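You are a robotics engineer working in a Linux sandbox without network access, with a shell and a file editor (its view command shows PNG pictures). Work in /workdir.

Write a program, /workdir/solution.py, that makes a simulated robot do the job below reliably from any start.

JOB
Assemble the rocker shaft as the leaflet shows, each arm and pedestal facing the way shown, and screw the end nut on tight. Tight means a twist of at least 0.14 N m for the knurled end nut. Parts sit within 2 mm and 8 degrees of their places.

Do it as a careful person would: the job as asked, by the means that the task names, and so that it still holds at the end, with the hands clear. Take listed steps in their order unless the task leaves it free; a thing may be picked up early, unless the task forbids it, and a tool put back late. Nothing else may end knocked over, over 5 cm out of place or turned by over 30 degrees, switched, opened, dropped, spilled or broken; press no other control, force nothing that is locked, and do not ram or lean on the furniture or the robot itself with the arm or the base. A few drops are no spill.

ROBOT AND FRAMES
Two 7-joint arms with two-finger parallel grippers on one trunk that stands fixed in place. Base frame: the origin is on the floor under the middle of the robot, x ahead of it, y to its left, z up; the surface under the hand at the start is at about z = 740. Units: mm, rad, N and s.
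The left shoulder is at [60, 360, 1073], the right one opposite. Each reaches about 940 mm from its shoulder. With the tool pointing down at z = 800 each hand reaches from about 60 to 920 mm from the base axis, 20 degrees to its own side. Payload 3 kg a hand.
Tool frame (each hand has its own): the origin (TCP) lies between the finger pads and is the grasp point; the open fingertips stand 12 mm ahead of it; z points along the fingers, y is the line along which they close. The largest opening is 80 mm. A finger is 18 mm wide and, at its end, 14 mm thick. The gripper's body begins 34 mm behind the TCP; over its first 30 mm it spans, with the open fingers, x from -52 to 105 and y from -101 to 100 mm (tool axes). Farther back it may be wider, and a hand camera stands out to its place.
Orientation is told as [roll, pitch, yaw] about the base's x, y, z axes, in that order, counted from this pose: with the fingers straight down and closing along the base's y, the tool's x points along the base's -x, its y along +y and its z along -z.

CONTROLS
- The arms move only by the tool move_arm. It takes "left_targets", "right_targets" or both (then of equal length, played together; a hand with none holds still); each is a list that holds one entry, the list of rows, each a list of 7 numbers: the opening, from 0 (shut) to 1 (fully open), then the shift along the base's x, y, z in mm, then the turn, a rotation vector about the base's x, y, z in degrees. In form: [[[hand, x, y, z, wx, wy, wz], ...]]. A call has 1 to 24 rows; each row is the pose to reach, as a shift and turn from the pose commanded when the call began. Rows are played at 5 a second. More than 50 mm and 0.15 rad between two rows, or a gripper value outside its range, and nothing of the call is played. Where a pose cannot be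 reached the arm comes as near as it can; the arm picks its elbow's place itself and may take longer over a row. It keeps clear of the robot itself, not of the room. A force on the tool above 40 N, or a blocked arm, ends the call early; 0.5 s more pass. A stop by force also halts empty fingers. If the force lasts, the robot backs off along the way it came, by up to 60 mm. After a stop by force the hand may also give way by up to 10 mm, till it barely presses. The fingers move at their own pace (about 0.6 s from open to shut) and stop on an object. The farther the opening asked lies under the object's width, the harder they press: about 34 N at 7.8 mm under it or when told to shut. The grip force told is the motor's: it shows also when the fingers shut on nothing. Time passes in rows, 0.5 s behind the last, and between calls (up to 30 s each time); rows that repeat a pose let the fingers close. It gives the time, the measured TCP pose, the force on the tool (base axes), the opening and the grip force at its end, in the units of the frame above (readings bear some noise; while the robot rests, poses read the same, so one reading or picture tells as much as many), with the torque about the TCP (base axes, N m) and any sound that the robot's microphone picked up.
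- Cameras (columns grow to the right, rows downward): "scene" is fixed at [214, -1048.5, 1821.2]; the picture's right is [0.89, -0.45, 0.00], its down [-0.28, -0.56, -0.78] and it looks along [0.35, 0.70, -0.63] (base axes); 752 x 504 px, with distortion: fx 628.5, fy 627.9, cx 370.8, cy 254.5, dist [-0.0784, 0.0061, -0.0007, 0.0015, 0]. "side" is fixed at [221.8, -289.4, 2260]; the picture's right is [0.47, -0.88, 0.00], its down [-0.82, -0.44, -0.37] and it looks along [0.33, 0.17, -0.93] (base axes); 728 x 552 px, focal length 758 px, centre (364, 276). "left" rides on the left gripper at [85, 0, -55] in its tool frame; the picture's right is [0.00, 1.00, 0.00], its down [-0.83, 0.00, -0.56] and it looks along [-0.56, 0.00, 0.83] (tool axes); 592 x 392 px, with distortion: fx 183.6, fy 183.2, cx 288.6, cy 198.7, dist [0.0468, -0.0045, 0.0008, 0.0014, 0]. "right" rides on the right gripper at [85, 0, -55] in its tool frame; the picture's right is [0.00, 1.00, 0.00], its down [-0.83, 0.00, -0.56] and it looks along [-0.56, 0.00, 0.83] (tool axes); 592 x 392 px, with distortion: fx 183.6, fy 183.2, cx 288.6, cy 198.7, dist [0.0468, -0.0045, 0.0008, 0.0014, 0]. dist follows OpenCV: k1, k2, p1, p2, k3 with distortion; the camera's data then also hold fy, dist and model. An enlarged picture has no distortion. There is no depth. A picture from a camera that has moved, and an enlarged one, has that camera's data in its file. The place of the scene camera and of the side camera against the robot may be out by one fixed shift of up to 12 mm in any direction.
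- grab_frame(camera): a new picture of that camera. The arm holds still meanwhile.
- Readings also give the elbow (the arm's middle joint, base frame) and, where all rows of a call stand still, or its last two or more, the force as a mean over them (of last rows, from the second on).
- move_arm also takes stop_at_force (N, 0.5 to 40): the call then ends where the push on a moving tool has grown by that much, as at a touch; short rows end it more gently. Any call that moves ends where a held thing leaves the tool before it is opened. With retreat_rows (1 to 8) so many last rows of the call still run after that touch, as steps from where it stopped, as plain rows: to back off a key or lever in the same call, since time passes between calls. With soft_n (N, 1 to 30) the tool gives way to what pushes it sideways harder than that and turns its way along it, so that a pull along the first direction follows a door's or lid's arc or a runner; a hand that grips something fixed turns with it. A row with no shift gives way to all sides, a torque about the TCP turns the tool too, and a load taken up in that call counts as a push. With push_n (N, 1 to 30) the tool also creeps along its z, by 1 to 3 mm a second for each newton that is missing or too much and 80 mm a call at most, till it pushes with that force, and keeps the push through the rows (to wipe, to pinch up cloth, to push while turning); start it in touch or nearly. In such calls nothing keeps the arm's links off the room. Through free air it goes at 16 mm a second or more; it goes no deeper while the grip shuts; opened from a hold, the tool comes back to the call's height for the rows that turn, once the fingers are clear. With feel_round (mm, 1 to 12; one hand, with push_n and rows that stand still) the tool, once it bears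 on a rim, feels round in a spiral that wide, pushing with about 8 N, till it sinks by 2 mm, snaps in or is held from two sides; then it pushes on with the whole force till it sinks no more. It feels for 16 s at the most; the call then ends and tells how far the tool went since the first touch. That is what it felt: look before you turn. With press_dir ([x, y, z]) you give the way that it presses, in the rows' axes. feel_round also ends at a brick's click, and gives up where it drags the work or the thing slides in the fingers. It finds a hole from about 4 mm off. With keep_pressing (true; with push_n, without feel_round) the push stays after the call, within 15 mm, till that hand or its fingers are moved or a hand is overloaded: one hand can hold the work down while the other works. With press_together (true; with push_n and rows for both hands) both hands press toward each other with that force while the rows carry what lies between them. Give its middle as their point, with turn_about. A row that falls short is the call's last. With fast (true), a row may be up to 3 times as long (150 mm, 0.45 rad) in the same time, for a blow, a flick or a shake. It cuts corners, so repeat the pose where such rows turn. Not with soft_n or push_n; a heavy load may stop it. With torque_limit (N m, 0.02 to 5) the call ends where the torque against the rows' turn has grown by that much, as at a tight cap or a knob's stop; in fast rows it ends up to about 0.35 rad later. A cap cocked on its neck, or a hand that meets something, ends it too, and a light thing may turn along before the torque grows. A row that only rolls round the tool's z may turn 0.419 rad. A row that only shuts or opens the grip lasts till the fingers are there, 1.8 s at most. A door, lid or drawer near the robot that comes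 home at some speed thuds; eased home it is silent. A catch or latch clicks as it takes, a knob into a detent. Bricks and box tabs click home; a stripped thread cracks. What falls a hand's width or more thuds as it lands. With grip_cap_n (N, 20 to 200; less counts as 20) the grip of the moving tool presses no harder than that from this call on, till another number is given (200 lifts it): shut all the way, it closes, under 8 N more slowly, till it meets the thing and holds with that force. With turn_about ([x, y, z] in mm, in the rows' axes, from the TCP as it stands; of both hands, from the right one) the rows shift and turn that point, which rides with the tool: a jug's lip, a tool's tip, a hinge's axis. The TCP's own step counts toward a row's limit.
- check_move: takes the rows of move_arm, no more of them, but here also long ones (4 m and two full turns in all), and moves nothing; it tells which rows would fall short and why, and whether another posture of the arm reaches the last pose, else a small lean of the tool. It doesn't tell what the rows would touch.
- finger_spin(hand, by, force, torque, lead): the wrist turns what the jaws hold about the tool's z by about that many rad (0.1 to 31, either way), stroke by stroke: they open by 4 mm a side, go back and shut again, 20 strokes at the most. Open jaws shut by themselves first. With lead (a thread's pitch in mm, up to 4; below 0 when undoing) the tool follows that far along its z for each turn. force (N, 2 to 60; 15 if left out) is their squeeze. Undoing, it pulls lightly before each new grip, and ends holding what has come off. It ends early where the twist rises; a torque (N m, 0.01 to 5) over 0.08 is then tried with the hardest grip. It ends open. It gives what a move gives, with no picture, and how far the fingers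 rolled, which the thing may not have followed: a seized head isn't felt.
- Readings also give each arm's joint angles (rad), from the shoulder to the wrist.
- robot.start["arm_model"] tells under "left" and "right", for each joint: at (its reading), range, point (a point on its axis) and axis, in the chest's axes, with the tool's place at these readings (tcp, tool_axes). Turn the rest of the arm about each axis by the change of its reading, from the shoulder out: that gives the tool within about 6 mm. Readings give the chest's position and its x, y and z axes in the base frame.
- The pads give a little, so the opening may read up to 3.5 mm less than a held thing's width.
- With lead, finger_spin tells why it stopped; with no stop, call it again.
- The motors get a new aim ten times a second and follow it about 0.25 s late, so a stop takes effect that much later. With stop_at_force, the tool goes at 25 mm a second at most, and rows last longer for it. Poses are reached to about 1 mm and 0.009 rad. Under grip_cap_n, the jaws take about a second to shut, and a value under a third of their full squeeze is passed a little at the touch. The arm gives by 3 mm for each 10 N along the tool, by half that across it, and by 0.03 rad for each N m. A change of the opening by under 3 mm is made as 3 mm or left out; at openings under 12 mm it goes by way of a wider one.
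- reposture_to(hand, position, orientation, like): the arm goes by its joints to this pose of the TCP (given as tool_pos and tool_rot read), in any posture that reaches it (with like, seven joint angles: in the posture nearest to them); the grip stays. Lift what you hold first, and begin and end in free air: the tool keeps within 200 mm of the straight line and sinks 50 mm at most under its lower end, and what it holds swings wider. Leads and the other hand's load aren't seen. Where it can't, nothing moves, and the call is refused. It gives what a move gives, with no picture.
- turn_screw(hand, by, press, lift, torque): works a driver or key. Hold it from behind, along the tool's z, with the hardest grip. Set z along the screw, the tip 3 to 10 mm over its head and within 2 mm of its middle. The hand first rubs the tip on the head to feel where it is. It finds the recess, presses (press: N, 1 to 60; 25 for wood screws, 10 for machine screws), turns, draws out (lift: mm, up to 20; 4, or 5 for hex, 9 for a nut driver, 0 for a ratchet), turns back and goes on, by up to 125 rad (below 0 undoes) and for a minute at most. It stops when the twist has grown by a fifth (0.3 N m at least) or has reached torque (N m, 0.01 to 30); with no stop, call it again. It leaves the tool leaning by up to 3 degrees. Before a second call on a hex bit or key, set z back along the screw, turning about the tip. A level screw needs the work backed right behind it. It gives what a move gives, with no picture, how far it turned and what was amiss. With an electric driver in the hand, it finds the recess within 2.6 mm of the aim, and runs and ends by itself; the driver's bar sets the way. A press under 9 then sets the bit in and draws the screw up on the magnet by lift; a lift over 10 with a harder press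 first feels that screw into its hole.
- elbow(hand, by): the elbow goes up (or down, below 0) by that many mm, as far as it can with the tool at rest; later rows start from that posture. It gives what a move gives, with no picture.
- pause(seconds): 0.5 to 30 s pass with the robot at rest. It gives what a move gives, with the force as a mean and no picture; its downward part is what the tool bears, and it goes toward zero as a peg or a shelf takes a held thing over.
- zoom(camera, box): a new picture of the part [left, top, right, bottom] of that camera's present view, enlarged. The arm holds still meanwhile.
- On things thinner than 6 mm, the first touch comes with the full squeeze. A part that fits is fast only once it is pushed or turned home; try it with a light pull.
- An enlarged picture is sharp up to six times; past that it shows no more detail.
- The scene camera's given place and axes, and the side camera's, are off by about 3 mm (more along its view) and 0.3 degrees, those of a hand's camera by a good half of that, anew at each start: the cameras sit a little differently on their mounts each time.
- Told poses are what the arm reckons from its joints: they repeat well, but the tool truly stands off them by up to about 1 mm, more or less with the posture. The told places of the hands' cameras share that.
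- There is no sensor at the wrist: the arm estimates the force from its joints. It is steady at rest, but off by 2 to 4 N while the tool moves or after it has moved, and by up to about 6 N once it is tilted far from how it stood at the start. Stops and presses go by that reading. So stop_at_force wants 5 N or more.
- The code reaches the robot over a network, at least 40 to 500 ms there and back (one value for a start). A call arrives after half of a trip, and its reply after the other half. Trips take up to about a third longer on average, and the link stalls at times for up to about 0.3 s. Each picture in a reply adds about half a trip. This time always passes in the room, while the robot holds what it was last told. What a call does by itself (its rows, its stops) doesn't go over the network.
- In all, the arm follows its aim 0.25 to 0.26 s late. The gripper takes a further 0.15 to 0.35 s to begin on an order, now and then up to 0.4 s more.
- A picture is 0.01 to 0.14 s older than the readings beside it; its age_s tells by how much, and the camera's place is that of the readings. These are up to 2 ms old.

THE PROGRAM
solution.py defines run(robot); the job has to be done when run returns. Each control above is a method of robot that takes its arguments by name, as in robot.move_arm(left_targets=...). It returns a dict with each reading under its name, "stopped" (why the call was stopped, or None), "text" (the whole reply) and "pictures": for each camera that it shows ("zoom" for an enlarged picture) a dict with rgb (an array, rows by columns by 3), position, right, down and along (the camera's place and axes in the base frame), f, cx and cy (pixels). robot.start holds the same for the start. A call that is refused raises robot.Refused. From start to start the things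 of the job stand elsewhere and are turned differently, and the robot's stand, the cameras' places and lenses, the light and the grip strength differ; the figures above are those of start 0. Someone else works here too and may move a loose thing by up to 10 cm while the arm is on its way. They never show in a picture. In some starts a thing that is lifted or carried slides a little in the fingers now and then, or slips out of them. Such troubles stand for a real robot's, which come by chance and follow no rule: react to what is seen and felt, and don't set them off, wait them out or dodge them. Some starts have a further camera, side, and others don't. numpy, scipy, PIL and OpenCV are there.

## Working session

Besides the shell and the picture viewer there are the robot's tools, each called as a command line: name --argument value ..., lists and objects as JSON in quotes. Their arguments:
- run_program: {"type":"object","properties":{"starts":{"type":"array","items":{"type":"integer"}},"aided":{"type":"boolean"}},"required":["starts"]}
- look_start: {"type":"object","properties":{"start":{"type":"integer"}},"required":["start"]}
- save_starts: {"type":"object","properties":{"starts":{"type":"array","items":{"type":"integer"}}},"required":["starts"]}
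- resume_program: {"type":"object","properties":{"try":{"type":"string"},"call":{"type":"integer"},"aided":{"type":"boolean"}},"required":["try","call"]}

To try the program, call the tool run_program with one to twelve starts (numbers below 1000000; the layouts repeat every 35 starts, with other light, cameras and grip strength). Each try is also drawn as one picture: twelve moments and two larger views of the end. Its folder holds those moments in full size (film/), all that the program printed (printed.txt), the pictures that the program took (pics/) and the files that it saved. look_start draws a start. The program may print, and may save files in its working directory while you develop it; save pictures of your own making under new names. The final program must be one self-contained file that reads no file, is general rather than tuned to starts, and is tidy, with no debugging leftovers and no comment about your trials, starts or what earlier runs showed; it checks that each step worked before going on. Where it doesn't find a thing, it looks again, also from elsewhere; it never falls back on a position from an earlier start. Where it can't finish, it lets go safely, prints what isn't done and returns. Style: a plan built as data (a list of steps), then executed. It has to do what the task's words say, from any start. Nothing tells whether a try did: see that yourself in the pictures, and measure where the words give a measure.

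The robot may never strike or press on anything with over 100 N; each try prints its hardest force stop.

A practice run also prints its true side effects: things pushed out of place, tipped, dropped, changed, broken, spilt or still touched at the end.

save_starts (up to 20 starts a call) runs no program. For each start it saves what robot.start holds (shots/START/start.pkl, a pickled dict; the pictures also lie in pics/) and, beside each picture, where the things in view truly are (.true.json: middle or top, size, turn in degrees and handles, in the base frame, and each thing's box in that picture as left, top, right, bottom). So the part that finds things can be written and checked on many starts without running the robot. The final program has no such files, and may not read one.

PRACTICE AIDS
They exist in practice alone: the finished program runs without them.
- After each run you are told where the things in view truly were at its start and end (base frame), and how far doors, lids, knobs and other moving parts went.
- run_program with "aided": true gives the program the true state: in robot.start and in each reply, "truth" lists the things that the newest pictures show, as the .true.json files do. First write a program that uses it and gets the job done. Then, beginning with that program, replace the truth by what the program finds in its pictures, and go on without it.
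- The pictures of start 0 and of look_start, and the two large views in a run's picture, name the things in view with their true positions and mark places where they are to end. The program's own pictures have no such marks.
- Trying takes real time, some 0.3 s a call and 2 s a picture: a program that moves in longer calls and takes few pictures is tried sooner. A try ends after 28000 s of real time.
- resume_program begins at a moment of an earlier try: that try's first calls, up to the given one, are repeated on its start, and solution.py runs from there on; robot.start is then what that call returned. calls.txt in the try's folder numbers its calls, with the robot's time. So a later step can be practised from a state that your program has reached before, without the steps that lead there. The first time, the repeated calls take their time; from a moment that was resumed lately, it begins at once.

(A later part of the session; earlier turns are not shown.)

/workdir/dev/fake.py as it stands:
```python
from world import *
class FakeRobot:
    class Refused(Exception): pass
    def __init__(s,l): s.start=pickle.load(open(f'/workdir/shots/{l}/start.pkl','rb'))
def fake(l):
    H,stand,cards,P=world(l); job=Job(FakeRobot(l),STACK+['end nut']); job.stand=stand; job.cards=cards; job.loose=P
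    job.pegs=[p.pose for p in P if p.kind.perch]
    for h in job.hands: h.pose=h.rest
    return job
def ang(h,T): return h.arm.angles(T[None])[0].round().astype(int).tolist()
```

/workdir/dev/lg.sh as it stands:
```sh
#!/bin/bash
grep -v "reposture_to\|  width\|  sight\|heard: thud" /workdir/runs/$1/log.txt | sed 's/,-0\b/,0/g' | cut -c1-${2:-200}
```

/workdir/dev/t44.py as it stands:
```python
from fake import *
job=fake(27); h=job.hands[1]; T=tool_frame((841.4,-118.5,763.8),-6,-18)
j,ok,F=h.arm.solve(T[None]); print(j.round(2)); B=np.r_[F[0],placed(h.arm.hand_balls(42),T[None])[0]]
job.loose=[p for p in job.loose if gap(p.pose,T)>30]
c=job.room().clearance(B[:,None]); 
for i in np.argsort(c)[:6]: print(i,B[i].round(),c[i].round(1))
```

```bash
cd /workdir/dev; sed -i 's/job.loose=.*/job.loose=[]/' t44.py; python3 t44.py; cat t23.py; sed -n 55,66p ../runs/027_start167/calls.txt | tr '\n' ';'; ls ../runs/027_start167/film; dev=1; ./lg.sh 027_start167 420 | sed -n 3,9p
```

```text
[[ 0.31  1.19  0.    1.05 -0.22  0.62  0.58]]
78 [ 792. -113.  916.   50.] 5.3
2 [668. -79. 924.  56.] 7.8
79 [ 781. -112.  949.   50.] 10.4
77 [ 801. -114.  887.   50.] 12.1
118 [ 834. -151.  752.    2.] 14.3
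61 [ 737. -107.  797.   24.] 16.2
from fake import *
def probe(l,hn,pose,stand,opening=80,cards=None):
    job=fake(l); h=job.hands[HANDS.index(hn)]; room=Room([(STAND,stand)]+(cards or []))
    T=np.array([pose]); j,ok,fa=h.arm.solve(T); B=np.r_[placed(h.arm.hand_balls(opening),T)[0],fa[0]]; loc=np.r_[h.arm.hand_balls(opening),FOREARM_BALLS]
    c=room.clearance(B[:,None]); i=np.argsort(c)[:3]
    print(l,hn,ok,j.round(2),[(round(c[k],1),'F' if k>=len(B)-12 else 'H',loc[k].round().tolist(),B[k,:3].round().tolist()) for k in i])
if __name__=='__main__':
    for z in (900,880,868,850): probe(5,'left',tool_frame((740.1,51.2,z),171,-12,24),frame((670.2,69.5,740)))
    C=[(CARDS[0].bulk(),frame((866.4,232.6,740),-3,29.4)),(CARDS[1].bulk(),frame((896.5,-294.1,740),0,20.8))]
    probe(2,'right',tool_frame((904.2,-105.2,828.5),-162,33,15),frame((719,-30.4,740)),cards=C)
    probe(2,'right',tool_frame((877.3,-94.7,836.5),18,-31,-12),frame((719,-30.4,740)),cards=C)
    probe(2,'right',tool_frame((875.2,-94.1,830.6),9,-31,-3),frame((719,-30.4,740)),cards=C)
    for z in (929,954,967,975,995): probe(10,'right',tool_frame((722.8,-29.9,z),0,18,0),frame((721,-30,740)),28)
55 75.7 s move_arm;56 75.9 s zoom;57 76.3 s zoom;58 76.7 s zoom;59 77.1 s zoom;60 79.5 s move_arm;61 80.7 s move_arm;62 82.9 s move_arm;63 84.7 s move_arm;64 94.2 s move_arm;65 96.7 s move_arm;66 97.9 s move_arm;00_0s.png
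01_42s.png
02_74s.png
03_115s.png
04_153s.png
05_214s.png
06_271s.png
07_382s.png
08_475s.png
09_659s.png
10_820s.png
11_945s.png
  45 c41 stand (720.6,-30.1,740.0|0,0,0) cards ['(885.7,247.1,740.0|1,29,0)', '(893.3,-294.3,740.0|-1,21,0)'] 12
  54 c47   saw v005_top red arm(834.8,-83.8,740.0|-107,0,0)err(-0.5,0.4,0|-1)
  54 c47 SLIDE red arm right (851.8,-130.6,778.2|18,-19,-10) [  9. -35.   0.] cost 9.2 clear 12
  64 c50    stop: move_arm stopped in row 7 (right hand): the force on the tool changed by as much as was asked; the  ('r', [852.6, -129.2, 778.7], [-1.9, 1.6, 1.5])
  76 c59   saw v006_top red arm(844.2,-118.3,740.0|-105,0,0)err(-1.2,0.8,0|0)
  76 c59 TAKE red arm right (842.0,-118.1,757.2|-6,-18,0) open 42.0 cost 8.4 to (580.9,58.0,757.2|114,-18,0)
  83 c62    stop: move_arm stopped in row 8 (right hand): the arm was blocked; the commanded pose is now the measured ('r', [841.4, -118.5, 763.8], [-2.7, 2.2, -0.3])
```

```bash
cd /workdir; wc -l src/*; cat src/a_base.py src/b_shapes.py
```

```text
  115 src/a_base.py
  213 src/b_shapes.py
  359 src/c_vision.py
  103 src/d_kin.py
  303 src/e_plan.py
  177 src/f_hand.py
  560 src/g_job.py
 1830 total
"""Assembles the rocker shaft: finds each part, threads it on the shaft and screws the nut on.

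Lengths are in mm and poses are 4 x 4 matrices in the base frame. A part's own frame has its
origin in the middle of the bore's lower end and z along the bore; on the shaft its x points
at the guide and its y to the left.
"""
import copy
import itertools
from dataclasses import dataclass, field, replace

import cv2
import numpy as np
from scipy.spatial.transform import Rotation

TABLE = 740.0
OPEN = 80.0
HANDS = ("left", "right")
UP = np.array([0.0, 0.0, 1.0])


# ------------------------------------------------------------------------------------ geometry

def frame(position=(0, 0, 0), yaw=0.0, pitch=0.0, roll=0.0):
    """A pose from a position and angles in degrees."""
    pose = np.eye(4)
    pose[:3, :3] = Rotation.from_euler("xyz", [roll, pitch, yaw], degrees=True).as_matrix()
    pose[:3, 3] = position
    return pose


def tool_frame(position=(0, 0, 0), yaw=0.0, pitch=0.0, roll=0.0):
    """A tool pose. At zero angles the fingers point down; a positive pitch lifts the camera."""
    return frame(position, yaw, pitch, roll) @ np.diag([-1.0, 1.0, -1.0, 1.0])


def tool_frames(angles):
    """Tool poses at the origin for many rows of yaw, pitch and roll."""
    poses = np.tile(np.eye(4), (len(angles), 1, 1))
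    poses[:, :3, :3] = Rotation.from_euler("ZYX", angles, degrees=True).as_matrix() * (-1, 1, -1)
    return poses


def grid(*axes):
    return np.array(list(itertools.product(*axes)), float)


def shifted(pose, shift):
    moved = np.array(pose, float)
    moved[..., :3, 3] += shift
    return moved


def raised(poses, z):
    """The poses, lifted to at least that height."""
    higher = np.array(poses)
    higher[..., 2, 3] = np.maximum(higher[..., 2, 3], z)
    return higher


def apply(pose, points):
    return np.asarray(points, float) @ pose[:3, :3].T + pose[:3, 3]


def inverse(pose):
    return np.linalg.inv(pose)


def nudged(pose, step):
    """The pose after a shift and a turn (a rotation vector in rad), both in its own axes."""
    delta = np.eye(4)
    delta[:3, :3] = Rotation.from_rotvec(step[3:]).as_matrix()
    delta[:3, 3] = step[:3]
    return pose @ delta


def difference(start, end):
    """The step that nudges one pose onto another."""
    delta = inverse(start) @ end
    return np.r_[delta[:3, 3], Rotation.from_matrix(delta[:3, :3]).as_rotvec()]


def heading(pose):
    return float(np.degrees(np.arctan2(pose[1, 0], pose[0, 0])))


def lean(pose):
    """The angle in degrees between a pose's z and the vertical, either way up."""
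    return np.degrees(np.arccos(np.minimum(1.0, np.abs(pose[..., 2, 2]))))


def tilt(pose):
    """The angle in degrees between a pose's z and straight up."""
    return np.degrees(np.arccos(np.clip(pose[..., 2, 2], -1, 1)))


def wrapped(degrees):
    return (degrees + 180.0) % 360.0 - 180.0


def norm(vectors):
    return np.linalg.norm(vectors, axis=-1)


def dot(first, second):
    return np.sum(first * second, axis=-1)


def unit(vectors):
    return vectors / np.maximum(norm(vectors)[..., None], 1e-9)


def gap(first, second):
    """The level distance between two poses."""
    return float(norm(first[:2, 3] - second[:2, 3]))

# -------------------------------------------------------------------------------------- shapes

@dataclass(eq=False)
class Shape:
    """Convex solids, given by their corners, and the edges drawn on their faces."""

    solids: list
    rims: list = field(default_factory=list)

    def moved(self, pose):
        return Shape([apply(pose, solid) for solid in self.solids],
                     [(apply(pose, rim), pose[:3, :3] @ facing) for rim, facing in self.rims])

    def corners(self, pose):
        return apply(pose, np.vstack(self.solids))


def box(xs, ys, zs):
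    return grid(xs, ys, zs)


def circle(radius, z, x=0.0, y=0.0):
    angles = np.linspace(0, 2 * np.pi, 32, endpoint=False)
    return np.c_[x + radius * np.cos(angles), y + radius * np.sin(angles), np.full(32, z)]


def cylinder(radius, zs, x=0.0, y=0.0):
    return np.vstack([circle(radius, z, x, y) for z in zs])


def end_rims(height, *radii):
    """Circles on both ends of a part, each with the way that it faces."""
    return [(circle(radius, z), way * UP) for radius in radii for z, way in ((0, -1), (height, 1))]


ARM = Shape([
    cylinder(13, (0, 18)),
    np.r_[box((-9, 9), (10,), (3, 15)), box((-3.5, 5.3), (35,), (4, 14))],
    cylinder(5.7, (3, 15), 2.4, 40.5),
    np.r_[box((-9, 9), (-10,), (3, 15)), box((-6, 5), (-22,), (4, 14))],
    *(cylinder(radius, xs, 9, -27)[:, ::-1]
      for radius, xs in ((6.5, (-7, 5)), (5.4, (-11.5, -7)), (2.9, (-17.5, 12.2))))],
    end_rims(18, 8.35, 11.7))
PEDESTAL = Shape([
    cylinder(14, (0, 22)),
    box((0, 22), (-12, 12), (1, 21)),
    box((21.3, 30), (-21, 21), (0, 22))], end_rims(22, 8.3))
WASHER = Shape([cylinder(14, (0, 3))], end_rims(3, 8.4))
SPRING = Shape([np.r_[cylinder(11.4, (1.8, 22.2)), cylinder(10.3, (0.3, 23.7))]],
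               [(circle(8.9, z), way * UP) for z, way in ((1.5, -1), (22.5, 1))])
NUT = Shape([cylinder(12.8, (0, 14.5)), np.r_[cylinder(11.8, (14.5, 16.5)), circle(10.3, 18)]],
            [(circle(5, 0), -UP), (circle(12.3, 0), -UP), (circle(10.3, 18), UP)])

# The stand's frame is on the table, under the shaft.
PLATE_TOP, FIRST_SEAT, GUIDE_TOP, SHOULDER, TIP = 8.0, 34.0, 173.0, 186.0, 202.0
PLATE = Shape([box((-55, 63), (-70, 70), (0, PLATE_TOP))])
SHAFT = Shape([
    cylinder(8, (FIRST_SEAT, SHOULDER)),
    np.r_[circle(8, SHOULDER), circle(5, SHOULDER + 3)],
    np.r_[cylinder(5, (SHOULDER, TIP - 2)), circle(3.3, TIP)]])
SHAFT_END = Shape([np.r_[cylinder(5.05, (3, 12.5)), circle(3.6, 14.5)]],    # from the shoulder up
                  [(circle(radius, z), UP) for radius, z in ((8, -0.75), (6.2, 1.25), (3.6, 14.5))])
TOWER = Shape([
    cylinder(20, (PLATE_TOP, 30)),
    box((31, 38), (-40, 53), (PLATE_TOP, GUIDE_TOP)),
    box((15, 38), (36, 47), (PLATE_TOP, GUIDE_TOP + 2)),
    box((18, 38), (-34, -24), (PLATE_TOP, GUIDE_TOP + 2))] + SHAFT.solids)
STAND = Shape(PLATE.solids + TOWER.solids)
BOLTS = Shape([cylinder(7, (PLATE_TOP, 13), x, y) for x in (-43, 53) for y in (-58, 58)]
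              + [box((-28, -20), (-4, 4), (15, 23))])

# A peg of the washers' rack with its share of the board, from the washer on it.
BOARD_TOP = 6.0
PEG = Shape([cylinder(11, (-15, 0)), cylinder(7, (0, 3)), cylinder(45, (-15, BOARD_TOP - 15))])


@dataclass
class Card:
    """A leaning card. Its frame leans with it and starts where its face would meet the table."""

    half_width: float
    span: tuple     # where its face begins and ends
    slope: float    # in degrees from the vertical
    place: tuple    # about where it stands from the shaft

    def margin(self):
        """A band along the lower edge of its face and some way up both sides."""
        edge, low = self.half_width, self.span[0]
        return Shape([box((0, 0.1), (-edge, edge), (low, low + 8)),
                      *(box((0, 0.1), (way * edge, way * (edge - 7)), (low, low + 60)) for way in (-1, 1))])

    def bulk(self):
        """The card with the prop behind it and the ledge that a raised card stands on."""
        ys = (-self.half_width, self.half_width)
        heel = apply(frame(pitch=-self.slope), box((200,), ys, (0,)))
        ledge = [box((-5, 0), ys, (0, 12))] if self.span[0] else []
        return Shape([np.r_[box((0,), ys, self.span), heel]] + ledge)


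CARDS = (Card(210, (0, 304), 29.4, (140, 290, 0)), Card(180, (17, 313), 20.8, (175, -260, 0)))

# The edges of the black pads' sides that face the camera, in the tool frame, with the jaws open.
PADS = Shape([], [(box((9,), way * np.array(ys), zs), np.array([1.0, 0.0, 0.0])) for way in (-1, 1)
                  for ys, zs in (((40, 49), (9,)), ((42, 49), (-6.2,)), ((49.3,), (-5, 8)))])


def gripper(width):
    """What the hand's camera sees of the gripper, in the tool frame."""
    solids = [box((-25, 25), (-105, 105), (-60, -34))]
    for way in (-1, 1):
        inner, outer = way * width / 2, way * (width / 2 + 14.2)
        solids.append(box((-9, 9), (inner, outer), (-6.2, 9)))
        solids.append(np.r_[box((-9, 9), (inner + way * 6, outer + way * 2), (-6,)),
                            box((-11, 11), (inner + way * 6, outer + way * 14), (-36,))])
    return Shape(solids)


@dataclass(eq=False)
class Kind:
    """A kind of part."""

    name: str
    shape: Shape
    colour: str
    height: float
    hold: float             # how far behind its middle the TCP takes it
    grips: list             # ways to grip it: the jaws' turn, their middle's x, its width there, their skew
    probes: np.ndarray      # where it shows its colour when it is on the shaft
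    spots: tuple = ()       # where on its top a fingertip can slide it about
    sides: tuple = ()       # how else it can lie: which way is down, in its own frame
    steady: float = 35.0    # the tilt from which it falls back upright
    roll: float = 14.0      # by how much the jaws may lean sideways when they only move it aside
    facing: bool = False    # whether its turn on the shaft matters
    two_faced: bool = False  # whether it is the same either way up
    perch: float = 0.0      # how high above the table it is kept

    def middle(self, pose):
        return apply(pose, (0, 0, self.height / 2))

    def bottom(self, pose):
        return self.shape.corners(pose)[:, 2].min()

    def resting(self, pose):
        """The pose, shifted so that the part lies on z = 0 with its middle over the origin."""
        return shifted(pose, np.r_[-self.middle(pose)[:2], -self.bottom(pose)])

    def rests(self, floor=0.0):
        """The ways that it can lie on a floor so high above the table, beginning with how it is kept."""
        turns = [Rotation.align_vectors([-UP], [down])[0].as_rotvec() for down in (-UP, *self.sides)]
        rests = [shifted(self.resting(nudged(np.eye(4), np.r_[0, 0, 0, turn])), floor * UP) for turn in turns]
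        return [frame((0, 0, self.perch))] * bool(self.perch) + rests

    def upset(self, pose):
        """By how many degrees it is from standing upright."""
        return lean(pose) if self.two_faced else tilt(pose)


def round_grips(width):
    return [(turn, 0, width, 0) for turn in range(0, 360, 12)]


ARM_TRAITS = dict(
    grips=[(turn, 0, 26, skew) for turn in (-90, 90) for skew in range(-36, 37, 9)],
    probes=box((-8, -5), (-10, 10), (6, 9, 12)),
    spots=((0, 0, 18), (-1, -27, 15), (2.4, 40, 15)),
    sides=((0, 0, 1), (-1, 0.25, 0), (1, 0.125, 0)), steady=78, facing=True)
PEDESTAL_TRAITS = dict(
    grips=[(turn, x, width, skew) for turn, x, width in ((0, 0, 28), (180, 0, 28), (-90, 8, 44), (90, 8, 44))
           for skew in range(-27, 28, 9)],
    probes=circle(11.2, 22)[7:26],
    spots=((0, 0, 22), (-10, 0, 22), (0, 10, 22), (0, -10, 22), (26, 16, 22), (26, -16, 22)),
    sides=((1, 0, 0), (-0.3, 1, 0)), facing=True, two_faced=True)
KINDS = {kind.name: kind for kind in (
    Kind("red arm", ARM, "red", 18, 7, **ARM_TRAITS),
    Kind("blue arm", ARM, "blue", 18, 7, **ARM_TRAITS),
    Kind("pedestal", PEDESTAL, "grey", 22, 8, **PEDESTAL_TRAITS),
    Kind("washer", WASHER, "brass", 3, 6.5, round_grips(28), circle(11.5, 3)[7:26],
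         spots=((0, 0, 3),), two_faced=True, perch=15),
    Kind("spring", SPRING, "grey", 24, 8, round_grips(23), box((-10,), (-4, -2, 0, 2, 4), range(12, 23, 2)),
         sides=((1, 0, 0),), steady=15, roll=26, two_faced=True),
    Kind("end nut", NUT, "grey", 18, 9, round_grips(26),
         np.r_[box((-9,), (-9, -8, 8, 9), (6, 10, 14)), circle(7, 18)[6:27:2]],
         spots=((0, 0, 18),), sides=((0, 0, 1), (1, 0, 0), (1, 0, 0.67)), roll=0))}


@dataclass(eq=False)
class Part:
    kind: Kind
    pose: np.ndarray

    def is_upright(self):
        return self.kind.upset(self.pose) < 20

    def is_perched(self):
        return self.kind.perch > 0 and self.pose[2, 3] > TABLE + 12

    def is_thin(self):
        """Whether the fingertips have to touch what it lies on to get hold of it."""
        return self.kind.perch > 0 and not self.is_perched()

    def is_on_edge(self):
        return self.kind.shape is ARM and lean(self.pose) > 45

    def place(self):
        """The point on the table under its middle."""
        return np.r_[self.kind.middle(self.pose)[:2], TABLE]

    def spots(self):
        """Where a fingertip can press on it to slide it about."""
        top = self.kind.shape.solids[0] if self.kind.spots else np.zeros((0, 3))
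        if self.is_upright() or not len(top):
            return apply(self.pose, np.reshape(self.kind.spots, (-1, 3)))
        return np.r_[self.place()[:2], apply(self.pose, top)[:, 2].max()][None]
```

```bash
cd /workdir; cat src/d_kin.py src/e_plan.py
```

```text
# ---------------------------------------------------------------------------------- kinematics

UPPER_ARM, FOREARM = 326.6, 392.8       # from the shoulder to the elbow, and on to the wrist
ELBOW_SETS = np.radians([14.63, 12.13])  # how far these two links' own axes point above the elbow
WRIST_LINK, HAND_LINK = 88.0, 207.0     # from the wrist to the tool's axis, and along it to the TCP


class Kinematics:
    """One arm with its elbow at the highest, for many tool poses at once."""

    def __init__(self, model, chest):
        self.shoulder = np.add(model["point"][0], chest)
        self.sense = np.sign(model["axis"][0][2])     # the two arms are mirror images
        self.low, self.high = np.array(model["range"]).T + [[0.08], [-0.08]]
        self.low[3], self.low[5] = 0.6, 0.25

    def solve(self, poses):
        """The joint angles, whether they reach the poses, and the balls that fill the forearm."""
        along = poses[:, :3, 2]
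        flange = poses[:, :3, 3] - HAND_LINK * along
        forearm, link = flange - self.shoulder, 0
        for _ in range(10):
            wanted = unit(forearm - dot(forearm, along)[:, None] * along)
            link = unit(link + 1.5 * wanted)
            wrist = flange - WRIST_LINK * link
            reach = wrist - self.shoulder
            span = np.clip(norm(reach), 100, UPPER_ARM + FOREARM)
            slope, outward = np.arccos(reach[:, 2] / norm(reach)), unit(reach * (1, 1, 0))
            drop = slope + ELBOW_SETS[1] + corner(FOREARM, span, UPPER_ARM)
            forearm = np.sin(drop)[:, None] * outward + np.cos(drop)[:, None] * UP
        rise, side = slope - ELBOW_SETS[0] - corner(UPPER_ARM, span, FOREARM), np.cross(link, along)
        joints = np.transpose([
            self.sense * np.arctan2(reach[:, 1], reach[:, 0]), rise, 0 * rise, drop - rise,
            self.sense * twist(np.cross(UP, outward), side, forearm), np.arccos(dot(forearm, along)),
            self.sense * twist(-link, poses[:, :3, 0], along)])
        joints[:, 6] -= 2 * np.pi * (joints[:, 6] > np.pi + (self.low[6] + self.high[6]) / 2)
        reached = (norm(link - wanted) < 0.02) & np.all((self.low < joints) & (joints < self.high), 1)
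        centres = wrist[:, None] + FOREARM_BALLS[:, :3] @ np.stack([-forearm, self.sense * side, link], 1)
        return joints, reached, np.dstack([centres, np.tile(FOREARM_BALLS[:, 3], (len(poses), 1))])

    def strain(self, joints):
        """A cost for being near the end of the reach or of a joint's range."""
        return 8 * np.maximum(0.35 - np.minimum(joints - self.low, self.high - joints), 0).sum(1)

    def angles(self, poses):
        """The tool's yaw, pitch and roll, with the yaw counted the way that the wrist is wound."""
        joints = self.solve(poses)[0]
        wound = self.sense * np.degrees(joints[:, 0] - joints[:, 6])
        angles = Rotation.from_matrix(poses[:, :3, :3] * (-1, 1, -1)).as_euler("ZYX", degrees=True)
        angles[:, 0] = wound + wrapped(angles[:, 0] - wound)
        return angles

    def line(self, start, end, step):
        """Poses in short steps from one pose to another, turning the way that the wrist allows."""
        ends = np.array([start, end])
        angles = self.angles(ends)
        if norm(difference(start, end)[3:]) < 0.3:
            angles[1, 0] = angles[0, 0] + wrapped(angles[1, 0] - angles[0, 0])
        count = int(max(norm((end - start)[:3, 3]) / step, np.abs(angles[1] - angles[0]).sum() / 6)) + 1
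        return shifted(tool_frames(np.linspace(*angles, count + 1)), np.linspace(*ends[:, :3, 3], count + 1))[1:]

    def hand_balls(self, opening):
        """Balls that fill the gripper, in the tool frame."""
        finger = FINGER_BALLS + (0, opening / 2, 0, 0)
        return np.r_[BODY_BALLS * (1, self.sense, 1, 1), finger, finger * (1, -1, 1, 1)]


def corner(first, second, opposite):
    """A triangle's angle between two of its sides."""
    return np.arccos(np.clip((first ** 2 + second ** 2 - opposite ** 2) / (2 * first * second), -1, 1))


def twist(start, end, axis):
    return np.arctan2(dot(np.cross(start, end), axis), dot(start, end))


# Balls of the forearm: back from the wrist, along the wrist's axis, toward the tool's axis; radius.
FOREARM_BALLS = np.array([
    (0, 0, 0, 54), (0, 40, 0, 57), (0, 82, 0, 56), (40, 88, 0, 46), (80, 88, 0, 42), (120, 80, 0, 44),
    (160, 55, 0, 54), (200, 25, 0, 62), (240, 0, 0, 64), (290, 0, 0, 66), (340, 0, 0, 70), (0, 0, 44, 54)], float)

# Balls of the gripper's body, its camera, the box on its back and the last links, in the tool frame.
BODY_BALLS = np.array(
    [(x, y, -44, 12) for x in (-10, 10) for y in np.linspace(-90, 90, 13)]
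    + [(0, y, z, r) for z, r in ((-58, 25), (-80, 28)) for y in np.linspace(-79, 79, 9)]
    + [(0, y, -92, 35) for y in (-25, 0, 25)]
    + [(0, 55, -108, 22), (0, 82, -102, 22), (90, 0, -64, 24), (64, 0, -80, 13), (46, 0, -92, 13)]
    + [(x, y, z, 27) for x in (-14, 14) for y, z in ((-68, -122), (-50, -138))]
    + [(-45, y, z, 9) for y in (-10, 0, 10) for z in (-49, -63, -77)]
    + [(0, 0, z, 50) for z in (-130, -160, -195, -230, -250)], float)

# Balls of one finger, with y counted outward from its pad.
FINGER_BALLS = np.array(
    [(x, y, z, 2) for x in (-7, 0, 7) for y in (2, 12) for z in (10, 3, -4)]
    + [(x, 10, -13, 7) for x in (-3, 3)] + [(0, 15, -25, 11)], float)


def placed(balls, poses):
    """Balls given in a frame, for each of that frame's poses."""
    centres = balls[:, :3] @ poses[:, :3, :3].transpose(0, 2, 1) + poses[:, None, :3, 3]
    return np.concatenate([centres, np.broadcast_to(balls[:, 3:], centres.shape[:2] + (1,))], 2)


# ------------------------------------------------------------------------------------ planning

SAFE_Z = 995.0      # a TCP this high carries any part over the shaft
ROOMY = 20.0        # more clearance than this counts as the same
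TIGHT = 9.0         # with less clearance than this, the arm feels its way
TIP_GAP = 3.0       # how far the fingertips stay above what a part lies on
OUT_OF_REACH = -99.0    # stands for the clearance of a pose that the arm can't take
EASY = 9.0          # a way that costs no more than this needs no improving
PITCHES = (0, -9, 10, -18, 20, -26, 30, 42, 54)
STEEP_PITCHES = (-26, -18, 0, 42, 54, 59, 64)


class Room:
    """What the robot has to keep clear of, as boxes with rounded upright edges."""

    def __init__(self, things):
        self.boxes = []
        for shape, pose in things:
            for solid in shape.solids:
                low, high = solid.min(0), solid.max(0)
                half = (high - low) / 2
                rounding = half[0] if len(solid) > 8 and abs(half[0] - half[1]) < 0.01 else 0.0
                bounds = apply(pose, box(*zip(low, high)))
                self.boxes.append((bounds.min(0), bounds.max(0), pose @ frame(low + half),
                                   half - (rounding, rounding, 0), rounding))
        self.boxes.sort(key=lambda entry: -entry[1][2])

    def clearance(self, balls):
        """For each set of balls, the least distance to anything. Small balls may skim the table."""
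        flat = balls.reshape(-1, 4)
        x, y, z, radius = flat.T
        least = np.clip((z - radius - TABLE) * np.where(radius > 5, 1, 1e3), -ROOMY, ROOMY)
        spans = np.array([x - radius, x + radius, y - radius, y + radius, z - radius])
        index = np.arange(len(flat))
        for low, high, pose, half, rounding in self.boxes:
            kept = spans[4] < high[2] + ROOMY
            if kept.sum() < 0.7 * len(kept):
                spans, index = spans[:, kept], index[kept]
            near = index[(spans[0] < high[0] + ROOMY) & (spans[1] > low[0] - ROOMY) & (spans[4] < high[2] + ROOMY)
                         & (spans[2] < high[1] + ROOMY) & (spans[3] > low[1] - ROOMY)]
            beyond = np.maximum(np.abs((flat[near, :3] - pose[:3, 3]) @ pose[:3, :3]) - half, 0)
            level = np.maximum(np.hypot(beyond[:, 0], beyond[:, 1]) - rounding, 0)
            least[near] = np.minimum(least[near], np.hypot(level, beyond[:, 2]) - radius[near])
        return least.reshape(balls.shape[:-1]).min(-1, initial=ROOMY)

    def check(self, arm, poses, opening, load=None):
        """The clearance at each tool pose, far below zero out of reach, and the arm's strain there."""
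        joints, reached, forearm = arm.solve(poses)
        clearance = np.where(reached, self.clearance(forearm), OUT_OF_REACH)
        balls = arm.hand_balls(opening) if load is None else np.r_[arm.hand_balls(opening), load]
        open_question = clearance > -8
        clearance[open_question] = np.minimum(clearance[open_question],
                                              self.clearance(placed(balls, poses[open_question])))
        return clearance, arm.strain(joints)

    def cost(self, arm, poses, opening):
        """How awkward it is to come straight down to each pose; infinite where it can't be done."""
        clearance, strain = self.check(arm, poses, opening)
        possible = (clearance > 1) & arm.solve(raised(poses, SAFE_Z))[1]
        return np.where(possible, 12 / np.maximum(clearance, 1) + strain, np.inf)

    def shows(self, cameras, point):
        """Whether each hand camera has a free view of a point on the table, ahead of the fingers."""
        eyes, shares = cameras[:, :3, 3], np.linspace(0, 1, 25)[:, None]
        ray = point + 12 * UP + shares * (eyes - point - 12 * UP)[:, None]
        cone = np.dstack([ray, np.minimum(18 * (1 - shares), ray[..., 2:] - TABLE - 27)])
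        x, y, z = np.einsum("ni,nij->jn", point - eyes, cameras[:, :3, :3])
        return (self.clearance(cone) > 0) & (np.abs(x) < 0.9 * z) & (-0.75 * z < y) & (y < 0.15 * z)

    def route(self, arm, start, goal, opening, load=None, shaft=None):
        """Tool poses that go up and across until they are over the goal; or None."""
        best, most, astray = None, 1.0, not arm.solve(start[None])[1][0]
        for stops in courses(arm, start, goal, load is not None, shaft):
            across = np.concatenate([stops[:1], *(arm.line(*ends, 15) for ends in zip(stops, stops[1:]))])
            clearance = self.check(arm, across, opening, load)[0]
            least = clearance[astray * np.argmax(clearance > OUT_OF_REACH):].min()
            if least > most:
                best, most = stops, least
            if most > TIGHT:
                break
        if best is None:
            return None
        return np.concatenate([arm.line(*ends, 40 if load is None else 25) for ends in zip([start, *best], best)])


def courses(arm, start, goal, loaded, shaft):
    """Rows of poses by which a hand may pass from over one pose to over another, the simplest first.

    A load stays as low as is clear, and for the shaft it rises only when it is near.
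    """
    ends = np.array([start, goal])
    if shaft is not None and gap(start, shaft) > 150:
        sides = unit((start - shaft)[:3, 3] * (1, 1, 0)), np.array([-1, 0, 0])
        for z, side in itertools.product((800, 860), sides):
            foot = shifted(goal, (shaft - goal)[:3, 3] + 140 * side)
            yield np.array([*raised([start, foot], z), raised(foot, goal[2, 3]), goal])
    is_short = gap(start, goal) < 40 and norm(difference(start, goal)[3:]) < 0.3
    for z in (0, 800, 860, ends[:, 2, 3].max()) * bool(is_short or loaded) + (SAFE_Z, 1040, 1090):
        yield raised(ends, z)
    level = shifted(tool_frames(arm.angles(ends) * (1, 0, 0)), ends[:, :3, 3])
    for z in (860, SAFE_Z):
        yield raised([start, *level, goal], z)
    for z, x, turns in itertools.product((1020, 1090), (620, 540, 460), (ends, level)):
        middle = (x, ends[:, 1, 3].mean(), z)
        yield raised([start, *shifted(turns, middle - ends[:, :3, 3]), goal], SAFE_Z)


def load_balls(shape, pose):
    """Small balls that mark out a shape."""
    points = np.vstack([solid[::max(1, len(solid) // 12)] for solid in shape.solids])
    return np.c_[apply(pose, points), np.full(len(points), 1)]


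def cheapest(ways):
    return min(filter(None, ways), key=lambda way: way.cost, default=None)


@dataclass
class Lookout:
    """A place from which a hand can look at something."""

    cost: float
    hand: "Hand"
    pose: np.ndarray


def lookout(room, hand, point, heights):
    """The best place from which a hand can look at a point on the table; or None."""
    yaw, ahead, z = grid(range(-180, 180, 30), (0, 60, 120, 180, 250), heights).T
    poses = tool_frames(np.c_[yaw, 0 * yaw, 0 * yaw])
    poses[:, :3, 3] = point + (ahead[:, None] - 85) * poses[:, :3, 0]
    poses[:, 2, 3] = z
    cameras = poses @ hand.mount
    costs = 4 * room.cost(hand.arm, poses, hand.opening) + np.abs(yaw) / 60 + hand.effort(poses)
    costs += norm(cameras[:, :3, 3] - point) / 60 + 3 * np.abs(ahead / (z - TABLE) - 0.4)
    costs[~room.shows(cameras, point)] = np.inf
    return Lookout(costs.min(), hand, poses[costs.argmin()]) if np.isfinite(costs.min()) else None


@dataclass
class Grasp:
    """A way to take a part, and where it is to be let go."""

    cost: float
    hand: "Hand"
    part: Part
    pose: np.ndarray        # the tool's pose at the grasp
    opening: float          # the jaws' opening on the way down
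    width: float            # the part's width between the pads
    held: np.ndarray        # the part's pose in the tool frame, once the pads have squared it
    target: np.ndarray = None


def grasps(room, hand, part, pitches=PITCHES, rough=False):
    """The ways in which a hand can take a part, the best first. A rough grasp may turn or tilt it."""
    kind = part.kind
    rolls = np.unique(np.linspace(-1, 1, 5) * kind.roll * (rough and not part.is_thin()))
    number, pitch, roll = grid(range(len(kind.grips)), (0,) if part.is_thin() else pitches, rolls).T
    turn, x, width, skew = np.array(kind.grips, float)[np.int32(number)].T
    closing = tool_frames(np.c_[turn, 0 * x, 0 * x])[:, :3, 1] @ part.pose[:3, :3].T
    yaw = np.degrees(np.arctan2(-closing[:, 0], closing[:, 1])) + skew
    poses = tool_frames(np.c_[yaw, pitch, roll])
    poses = shifted(poses, apply(part.pose, np.c_[x, 0 * x, 0 * x + kind.height / 2]) - kind.hold * poses[:, :3, 2])
    floor = kind.bottom(part.pose) - kind.perch * part.is_perched()
    poses = raised(poses, floor + TIP_GAP - (poses[:, 2, :3] @ box((-9, 9), (-33, 33), (12,)).T).min(1))
    usable = np.abs(closing[:, 2]) < (0.35 if kind.shape is PEDESTAL else 0.15)
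    usable &= np.abs(skew) <= (0 if lean(part.pose) > 20 else 90 if rough else 18 if kind.shape is ARM else 9)
    costs, openings = np.full(len(poses), np.inf), width + 16
    for size, spare in itertools.product(set(width), (16, 8)):
        chosen = np.flatnonzero(usable & (width == size))
        cost = room.cost(hand.arm, poses[chosen], size + spare) + (16 - spare) / 4
        openings[chosen[cost < costs[chosen]]] = size + spare
        costs[chosen] = np.minimum(cost, costs[chosen])
    costs += np.abs(pitch) / 8 + np.abs(roll) / 4 + np.abs(skew) / 9 + width / 20 + hand.effort(poses)
    for i in np.argsort(costs)[:np.isfinite(costs).sum()]:
        held = inverse(tool_frame(poses[i, :3, 3], yaw[i], pitch[i])) @ part.pose
        yield Grasp(costs[i], hand, part, poses[i], openings[i], width[i], held)


def transfer(room, ways, targets, bias):
    """The best of these grasps that can bring the part to one of the targets, which each add a cost."""
    best = None
    for grasp in ways:
        if best and best.cost < grasp.cost + 1.5:
            break
        drops, arm = targets @ inverse(grasp.held), grasp.hand.arm
        costs = room.cost(arm, drops, grasp.width + 4) + np.abs(arm.angles(drops)[:, 0]) / 150 + bias
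        costs += grasp.hand.reluctance(drops)
        if np.isfinite(costs.min()):
            best = cheapest([best, replace(grasp, cost=grasp.cost + costs.min(), target=targets[costs.argmin()])])
    return best


def tumble(room, hand, part, places):
    """The best grasp that sets an upset part down on its feet, or a nut on its side on the way there."""
    kind, best = part.kind, None
    turns = tool_frames(grid(range(-180, 180, 30), range(-52, 87, 3), (0,)))
    for grasp in grasps(room, hand, part, STEEP_PITCHES):
        if best and best.cost < grasp.cost + 3:
            break
        poses = turns @ grasp.held
        tilts = kind.upset(poses)
        halfway = (kind.shape is NUT and tilt(part.pose) > 110) & (np.abs(tilts - 90) < 12)
        chosen = np.flatnonzero(halfway | (tilts < kind.steady))
        if len(chosen):
            rests = np.array([kind.resting(pose) for pose in poses[chosen]])
            spots = np.array([place + lift * UP for place in places for lift in (0, 3, 6)])
            targets = np.concatenate([shifted(rests, spot) for spot in spots])
            bias = (np.where(halfway, np.abs(tilts - 90), tilts) / 8 + 4 * np.abs(turns[:, 0, 2]))[chosen]
            best = cheapest([best, transfer(room, [grasp], targets, np.ravel(bias + (spots[:, 2:] - TABLE) / 2))])
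    return best


@dataclass
class Slide:
    """A way to slide a part over the table under one fingertip."""

    cost: float
    hand: "Hand"
    part: Part
    pose: np.ndarray        # the tool's pose at the touch
    shift: np.ndarray
    opening: float = OPEN


def has_room(room, part, shifts):
    """Whether a part would bump into nothing after each of the shifts."""
    marks = load_balls(part.kind.shape, part.pose)
    marks[:, 2] = part.kind.bottom(part.pose) + 3
    return room.clearance(marks + shifts[:, None] @ np.eye(3, 4)) > min(2.0, room.clearance(marks) - 0.1)


def free_runs(room, part):
    """Straight runs, as rows of shifts, along which a part can slide without a bump."""
    for angle in np.radians(range(0, 360, 15)):
        shifts = np.outer(np.arange(12, 150, 12), (np.cos(angle), np.sin(angle), 0))
        yield shifts[:np.cumprod(has_room(room, part, shifts)).sum()]


def touches(room, hand, spots, press):
    """Roomy tool poses that press a corner of the open jaws on one of the spots, and how awkward each is."""
    tries = grid(range(-180, 180, 12), range(-48, 73, 12), range(-60, 61, 12), range(len(spots)))
    jitter, found = np.random.default_rng(0).normal(size=(1200, 4)) * (1, 1, 1, 0), []
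    for spread in (5, 2.5, 0):
        turns = tool_frames(tries[:, :3])
        corners = box((-9, 9), (-54, -40, 40, 54), (12,)) @ turns[:, :3, :3].transpose(0, 2, 1)
        weights = np.exp(corners @ press - (corners @ press).max(1, keepdims=True))[..., None]
        poses = shifted(turns, spots[np.int32(tries[:, 3])] - (weights * corners).sum(1) / weights.sum(1))
        clearance, awkward = room.check(hand.arm, poses, OPEN)
        awkward += np.abs(tries[:, 1:3]).sum(1) / 30 + 3 * (tries[:, 3] > 0) + hand.effort(poses)
        clearance[~hand.arm.solve(raised(poses, SAFE_Z))[1]] = OUT_OF_REACH
        best = np.argsort(awkward - clearance)[:200]
        found += [(poses[i], awkward[i]) for i in best if clearance[i] > 1.5]
        tries = np.repeat(tries[best], 6, 0) + spread * jitter
    return np.reshape([pose for pose, _ in found], (-1, 4, 4)), np.array([awkward for _, awkward in found])


def slides(room, hand, part, runs, spots=None, press=-UP):
    """For each place along these runs to which a fingertip on a part can go, the best way to do so."""
    poses, awkward = touches(room, hand, part.spots() - 3 * UP if spots is None else spots, press)
    starts = room.check(hand.arm, poses, OPEN)[0]
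    for shifts in runs:
        alive, least = np.arange(len(poses)), starts
        for shift in shifts:
            least = np.minimum(least, room.check(hand.arm, shifted(poses[alive], shift), OPEN)[0])
            alive, least = alive[least > 1.5], least[least > 1.5]
            if not len(alive):
                break
            costs = 36 / least + awkward[alive]
            yield Slide(costs.min(), hand, part, poses[alive[costs.argmin()]], shift)


def best_slide(room, hands, part):
    """The slide after which a part is easiest to take, else the one that ends nearest to such a place."""
    def trouble(shift):
        there = Part(part.kind, shifted(part.pose, shift))
        grasp = cheapest(next(grasps(room, hand, there, rough=True), None) for hand in hands)
        return grasp.cost if grasp else np.inf

    options = [slide for hand in hands for slide in slides(room, hand, part, free_runs(room, part))]
    shifts = grid(range(-140, 21, 20), range(-140, 141, 20), (0,))
    shifts = shifts[has_room(room, part, shifts)]
    shifts = shifts[np.argsort(norm(shifts))[:70 * bool(options)]]
    troubles = np.array([trouble(shift) for shift in shifts])
    options.sort(key=lambda slide: slide.cost / 2 + np.min(troubles + norm(shifts - slide.shift) / 3, initial=99))
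    return cheapest(replace(slide, cost=slide.cost / 2 + min(
        trouble(slide.shift), 10 + np.min(troubles + norm(shifts - slide.shift) / 3, initial=99)))
        for slide in options[:12])


def nudge(room, hands, part, spot, press):
    """The best way to bring a fingertip down before a spot on a part and press it level; or None."""
    run = np.array([-back * press + lift * UP for back, lift in ((12, 0), (24, 0), (24, 30), (24, 60), (24, 100), (24, 150))])
    way = cheapest(slide for hand in hands for slide in slides(room, hand, part, [run], spot[None], press)
                   if slide.shift[2] == run[-1, 2])
    return way and replace(way, shift=run[1])


def push_over(room, hands, part):
    """The best slide that tips an arm from its edge onto its lower face; or None."""
    run = np.outer((14, 28), unit(-part.pose[:3, 2] * (1, 1, 0)))
    return cheapest(slide for hand in hands for slide in slides(room, hand, part, [run]) if norm(slide.shift) > 20)
```

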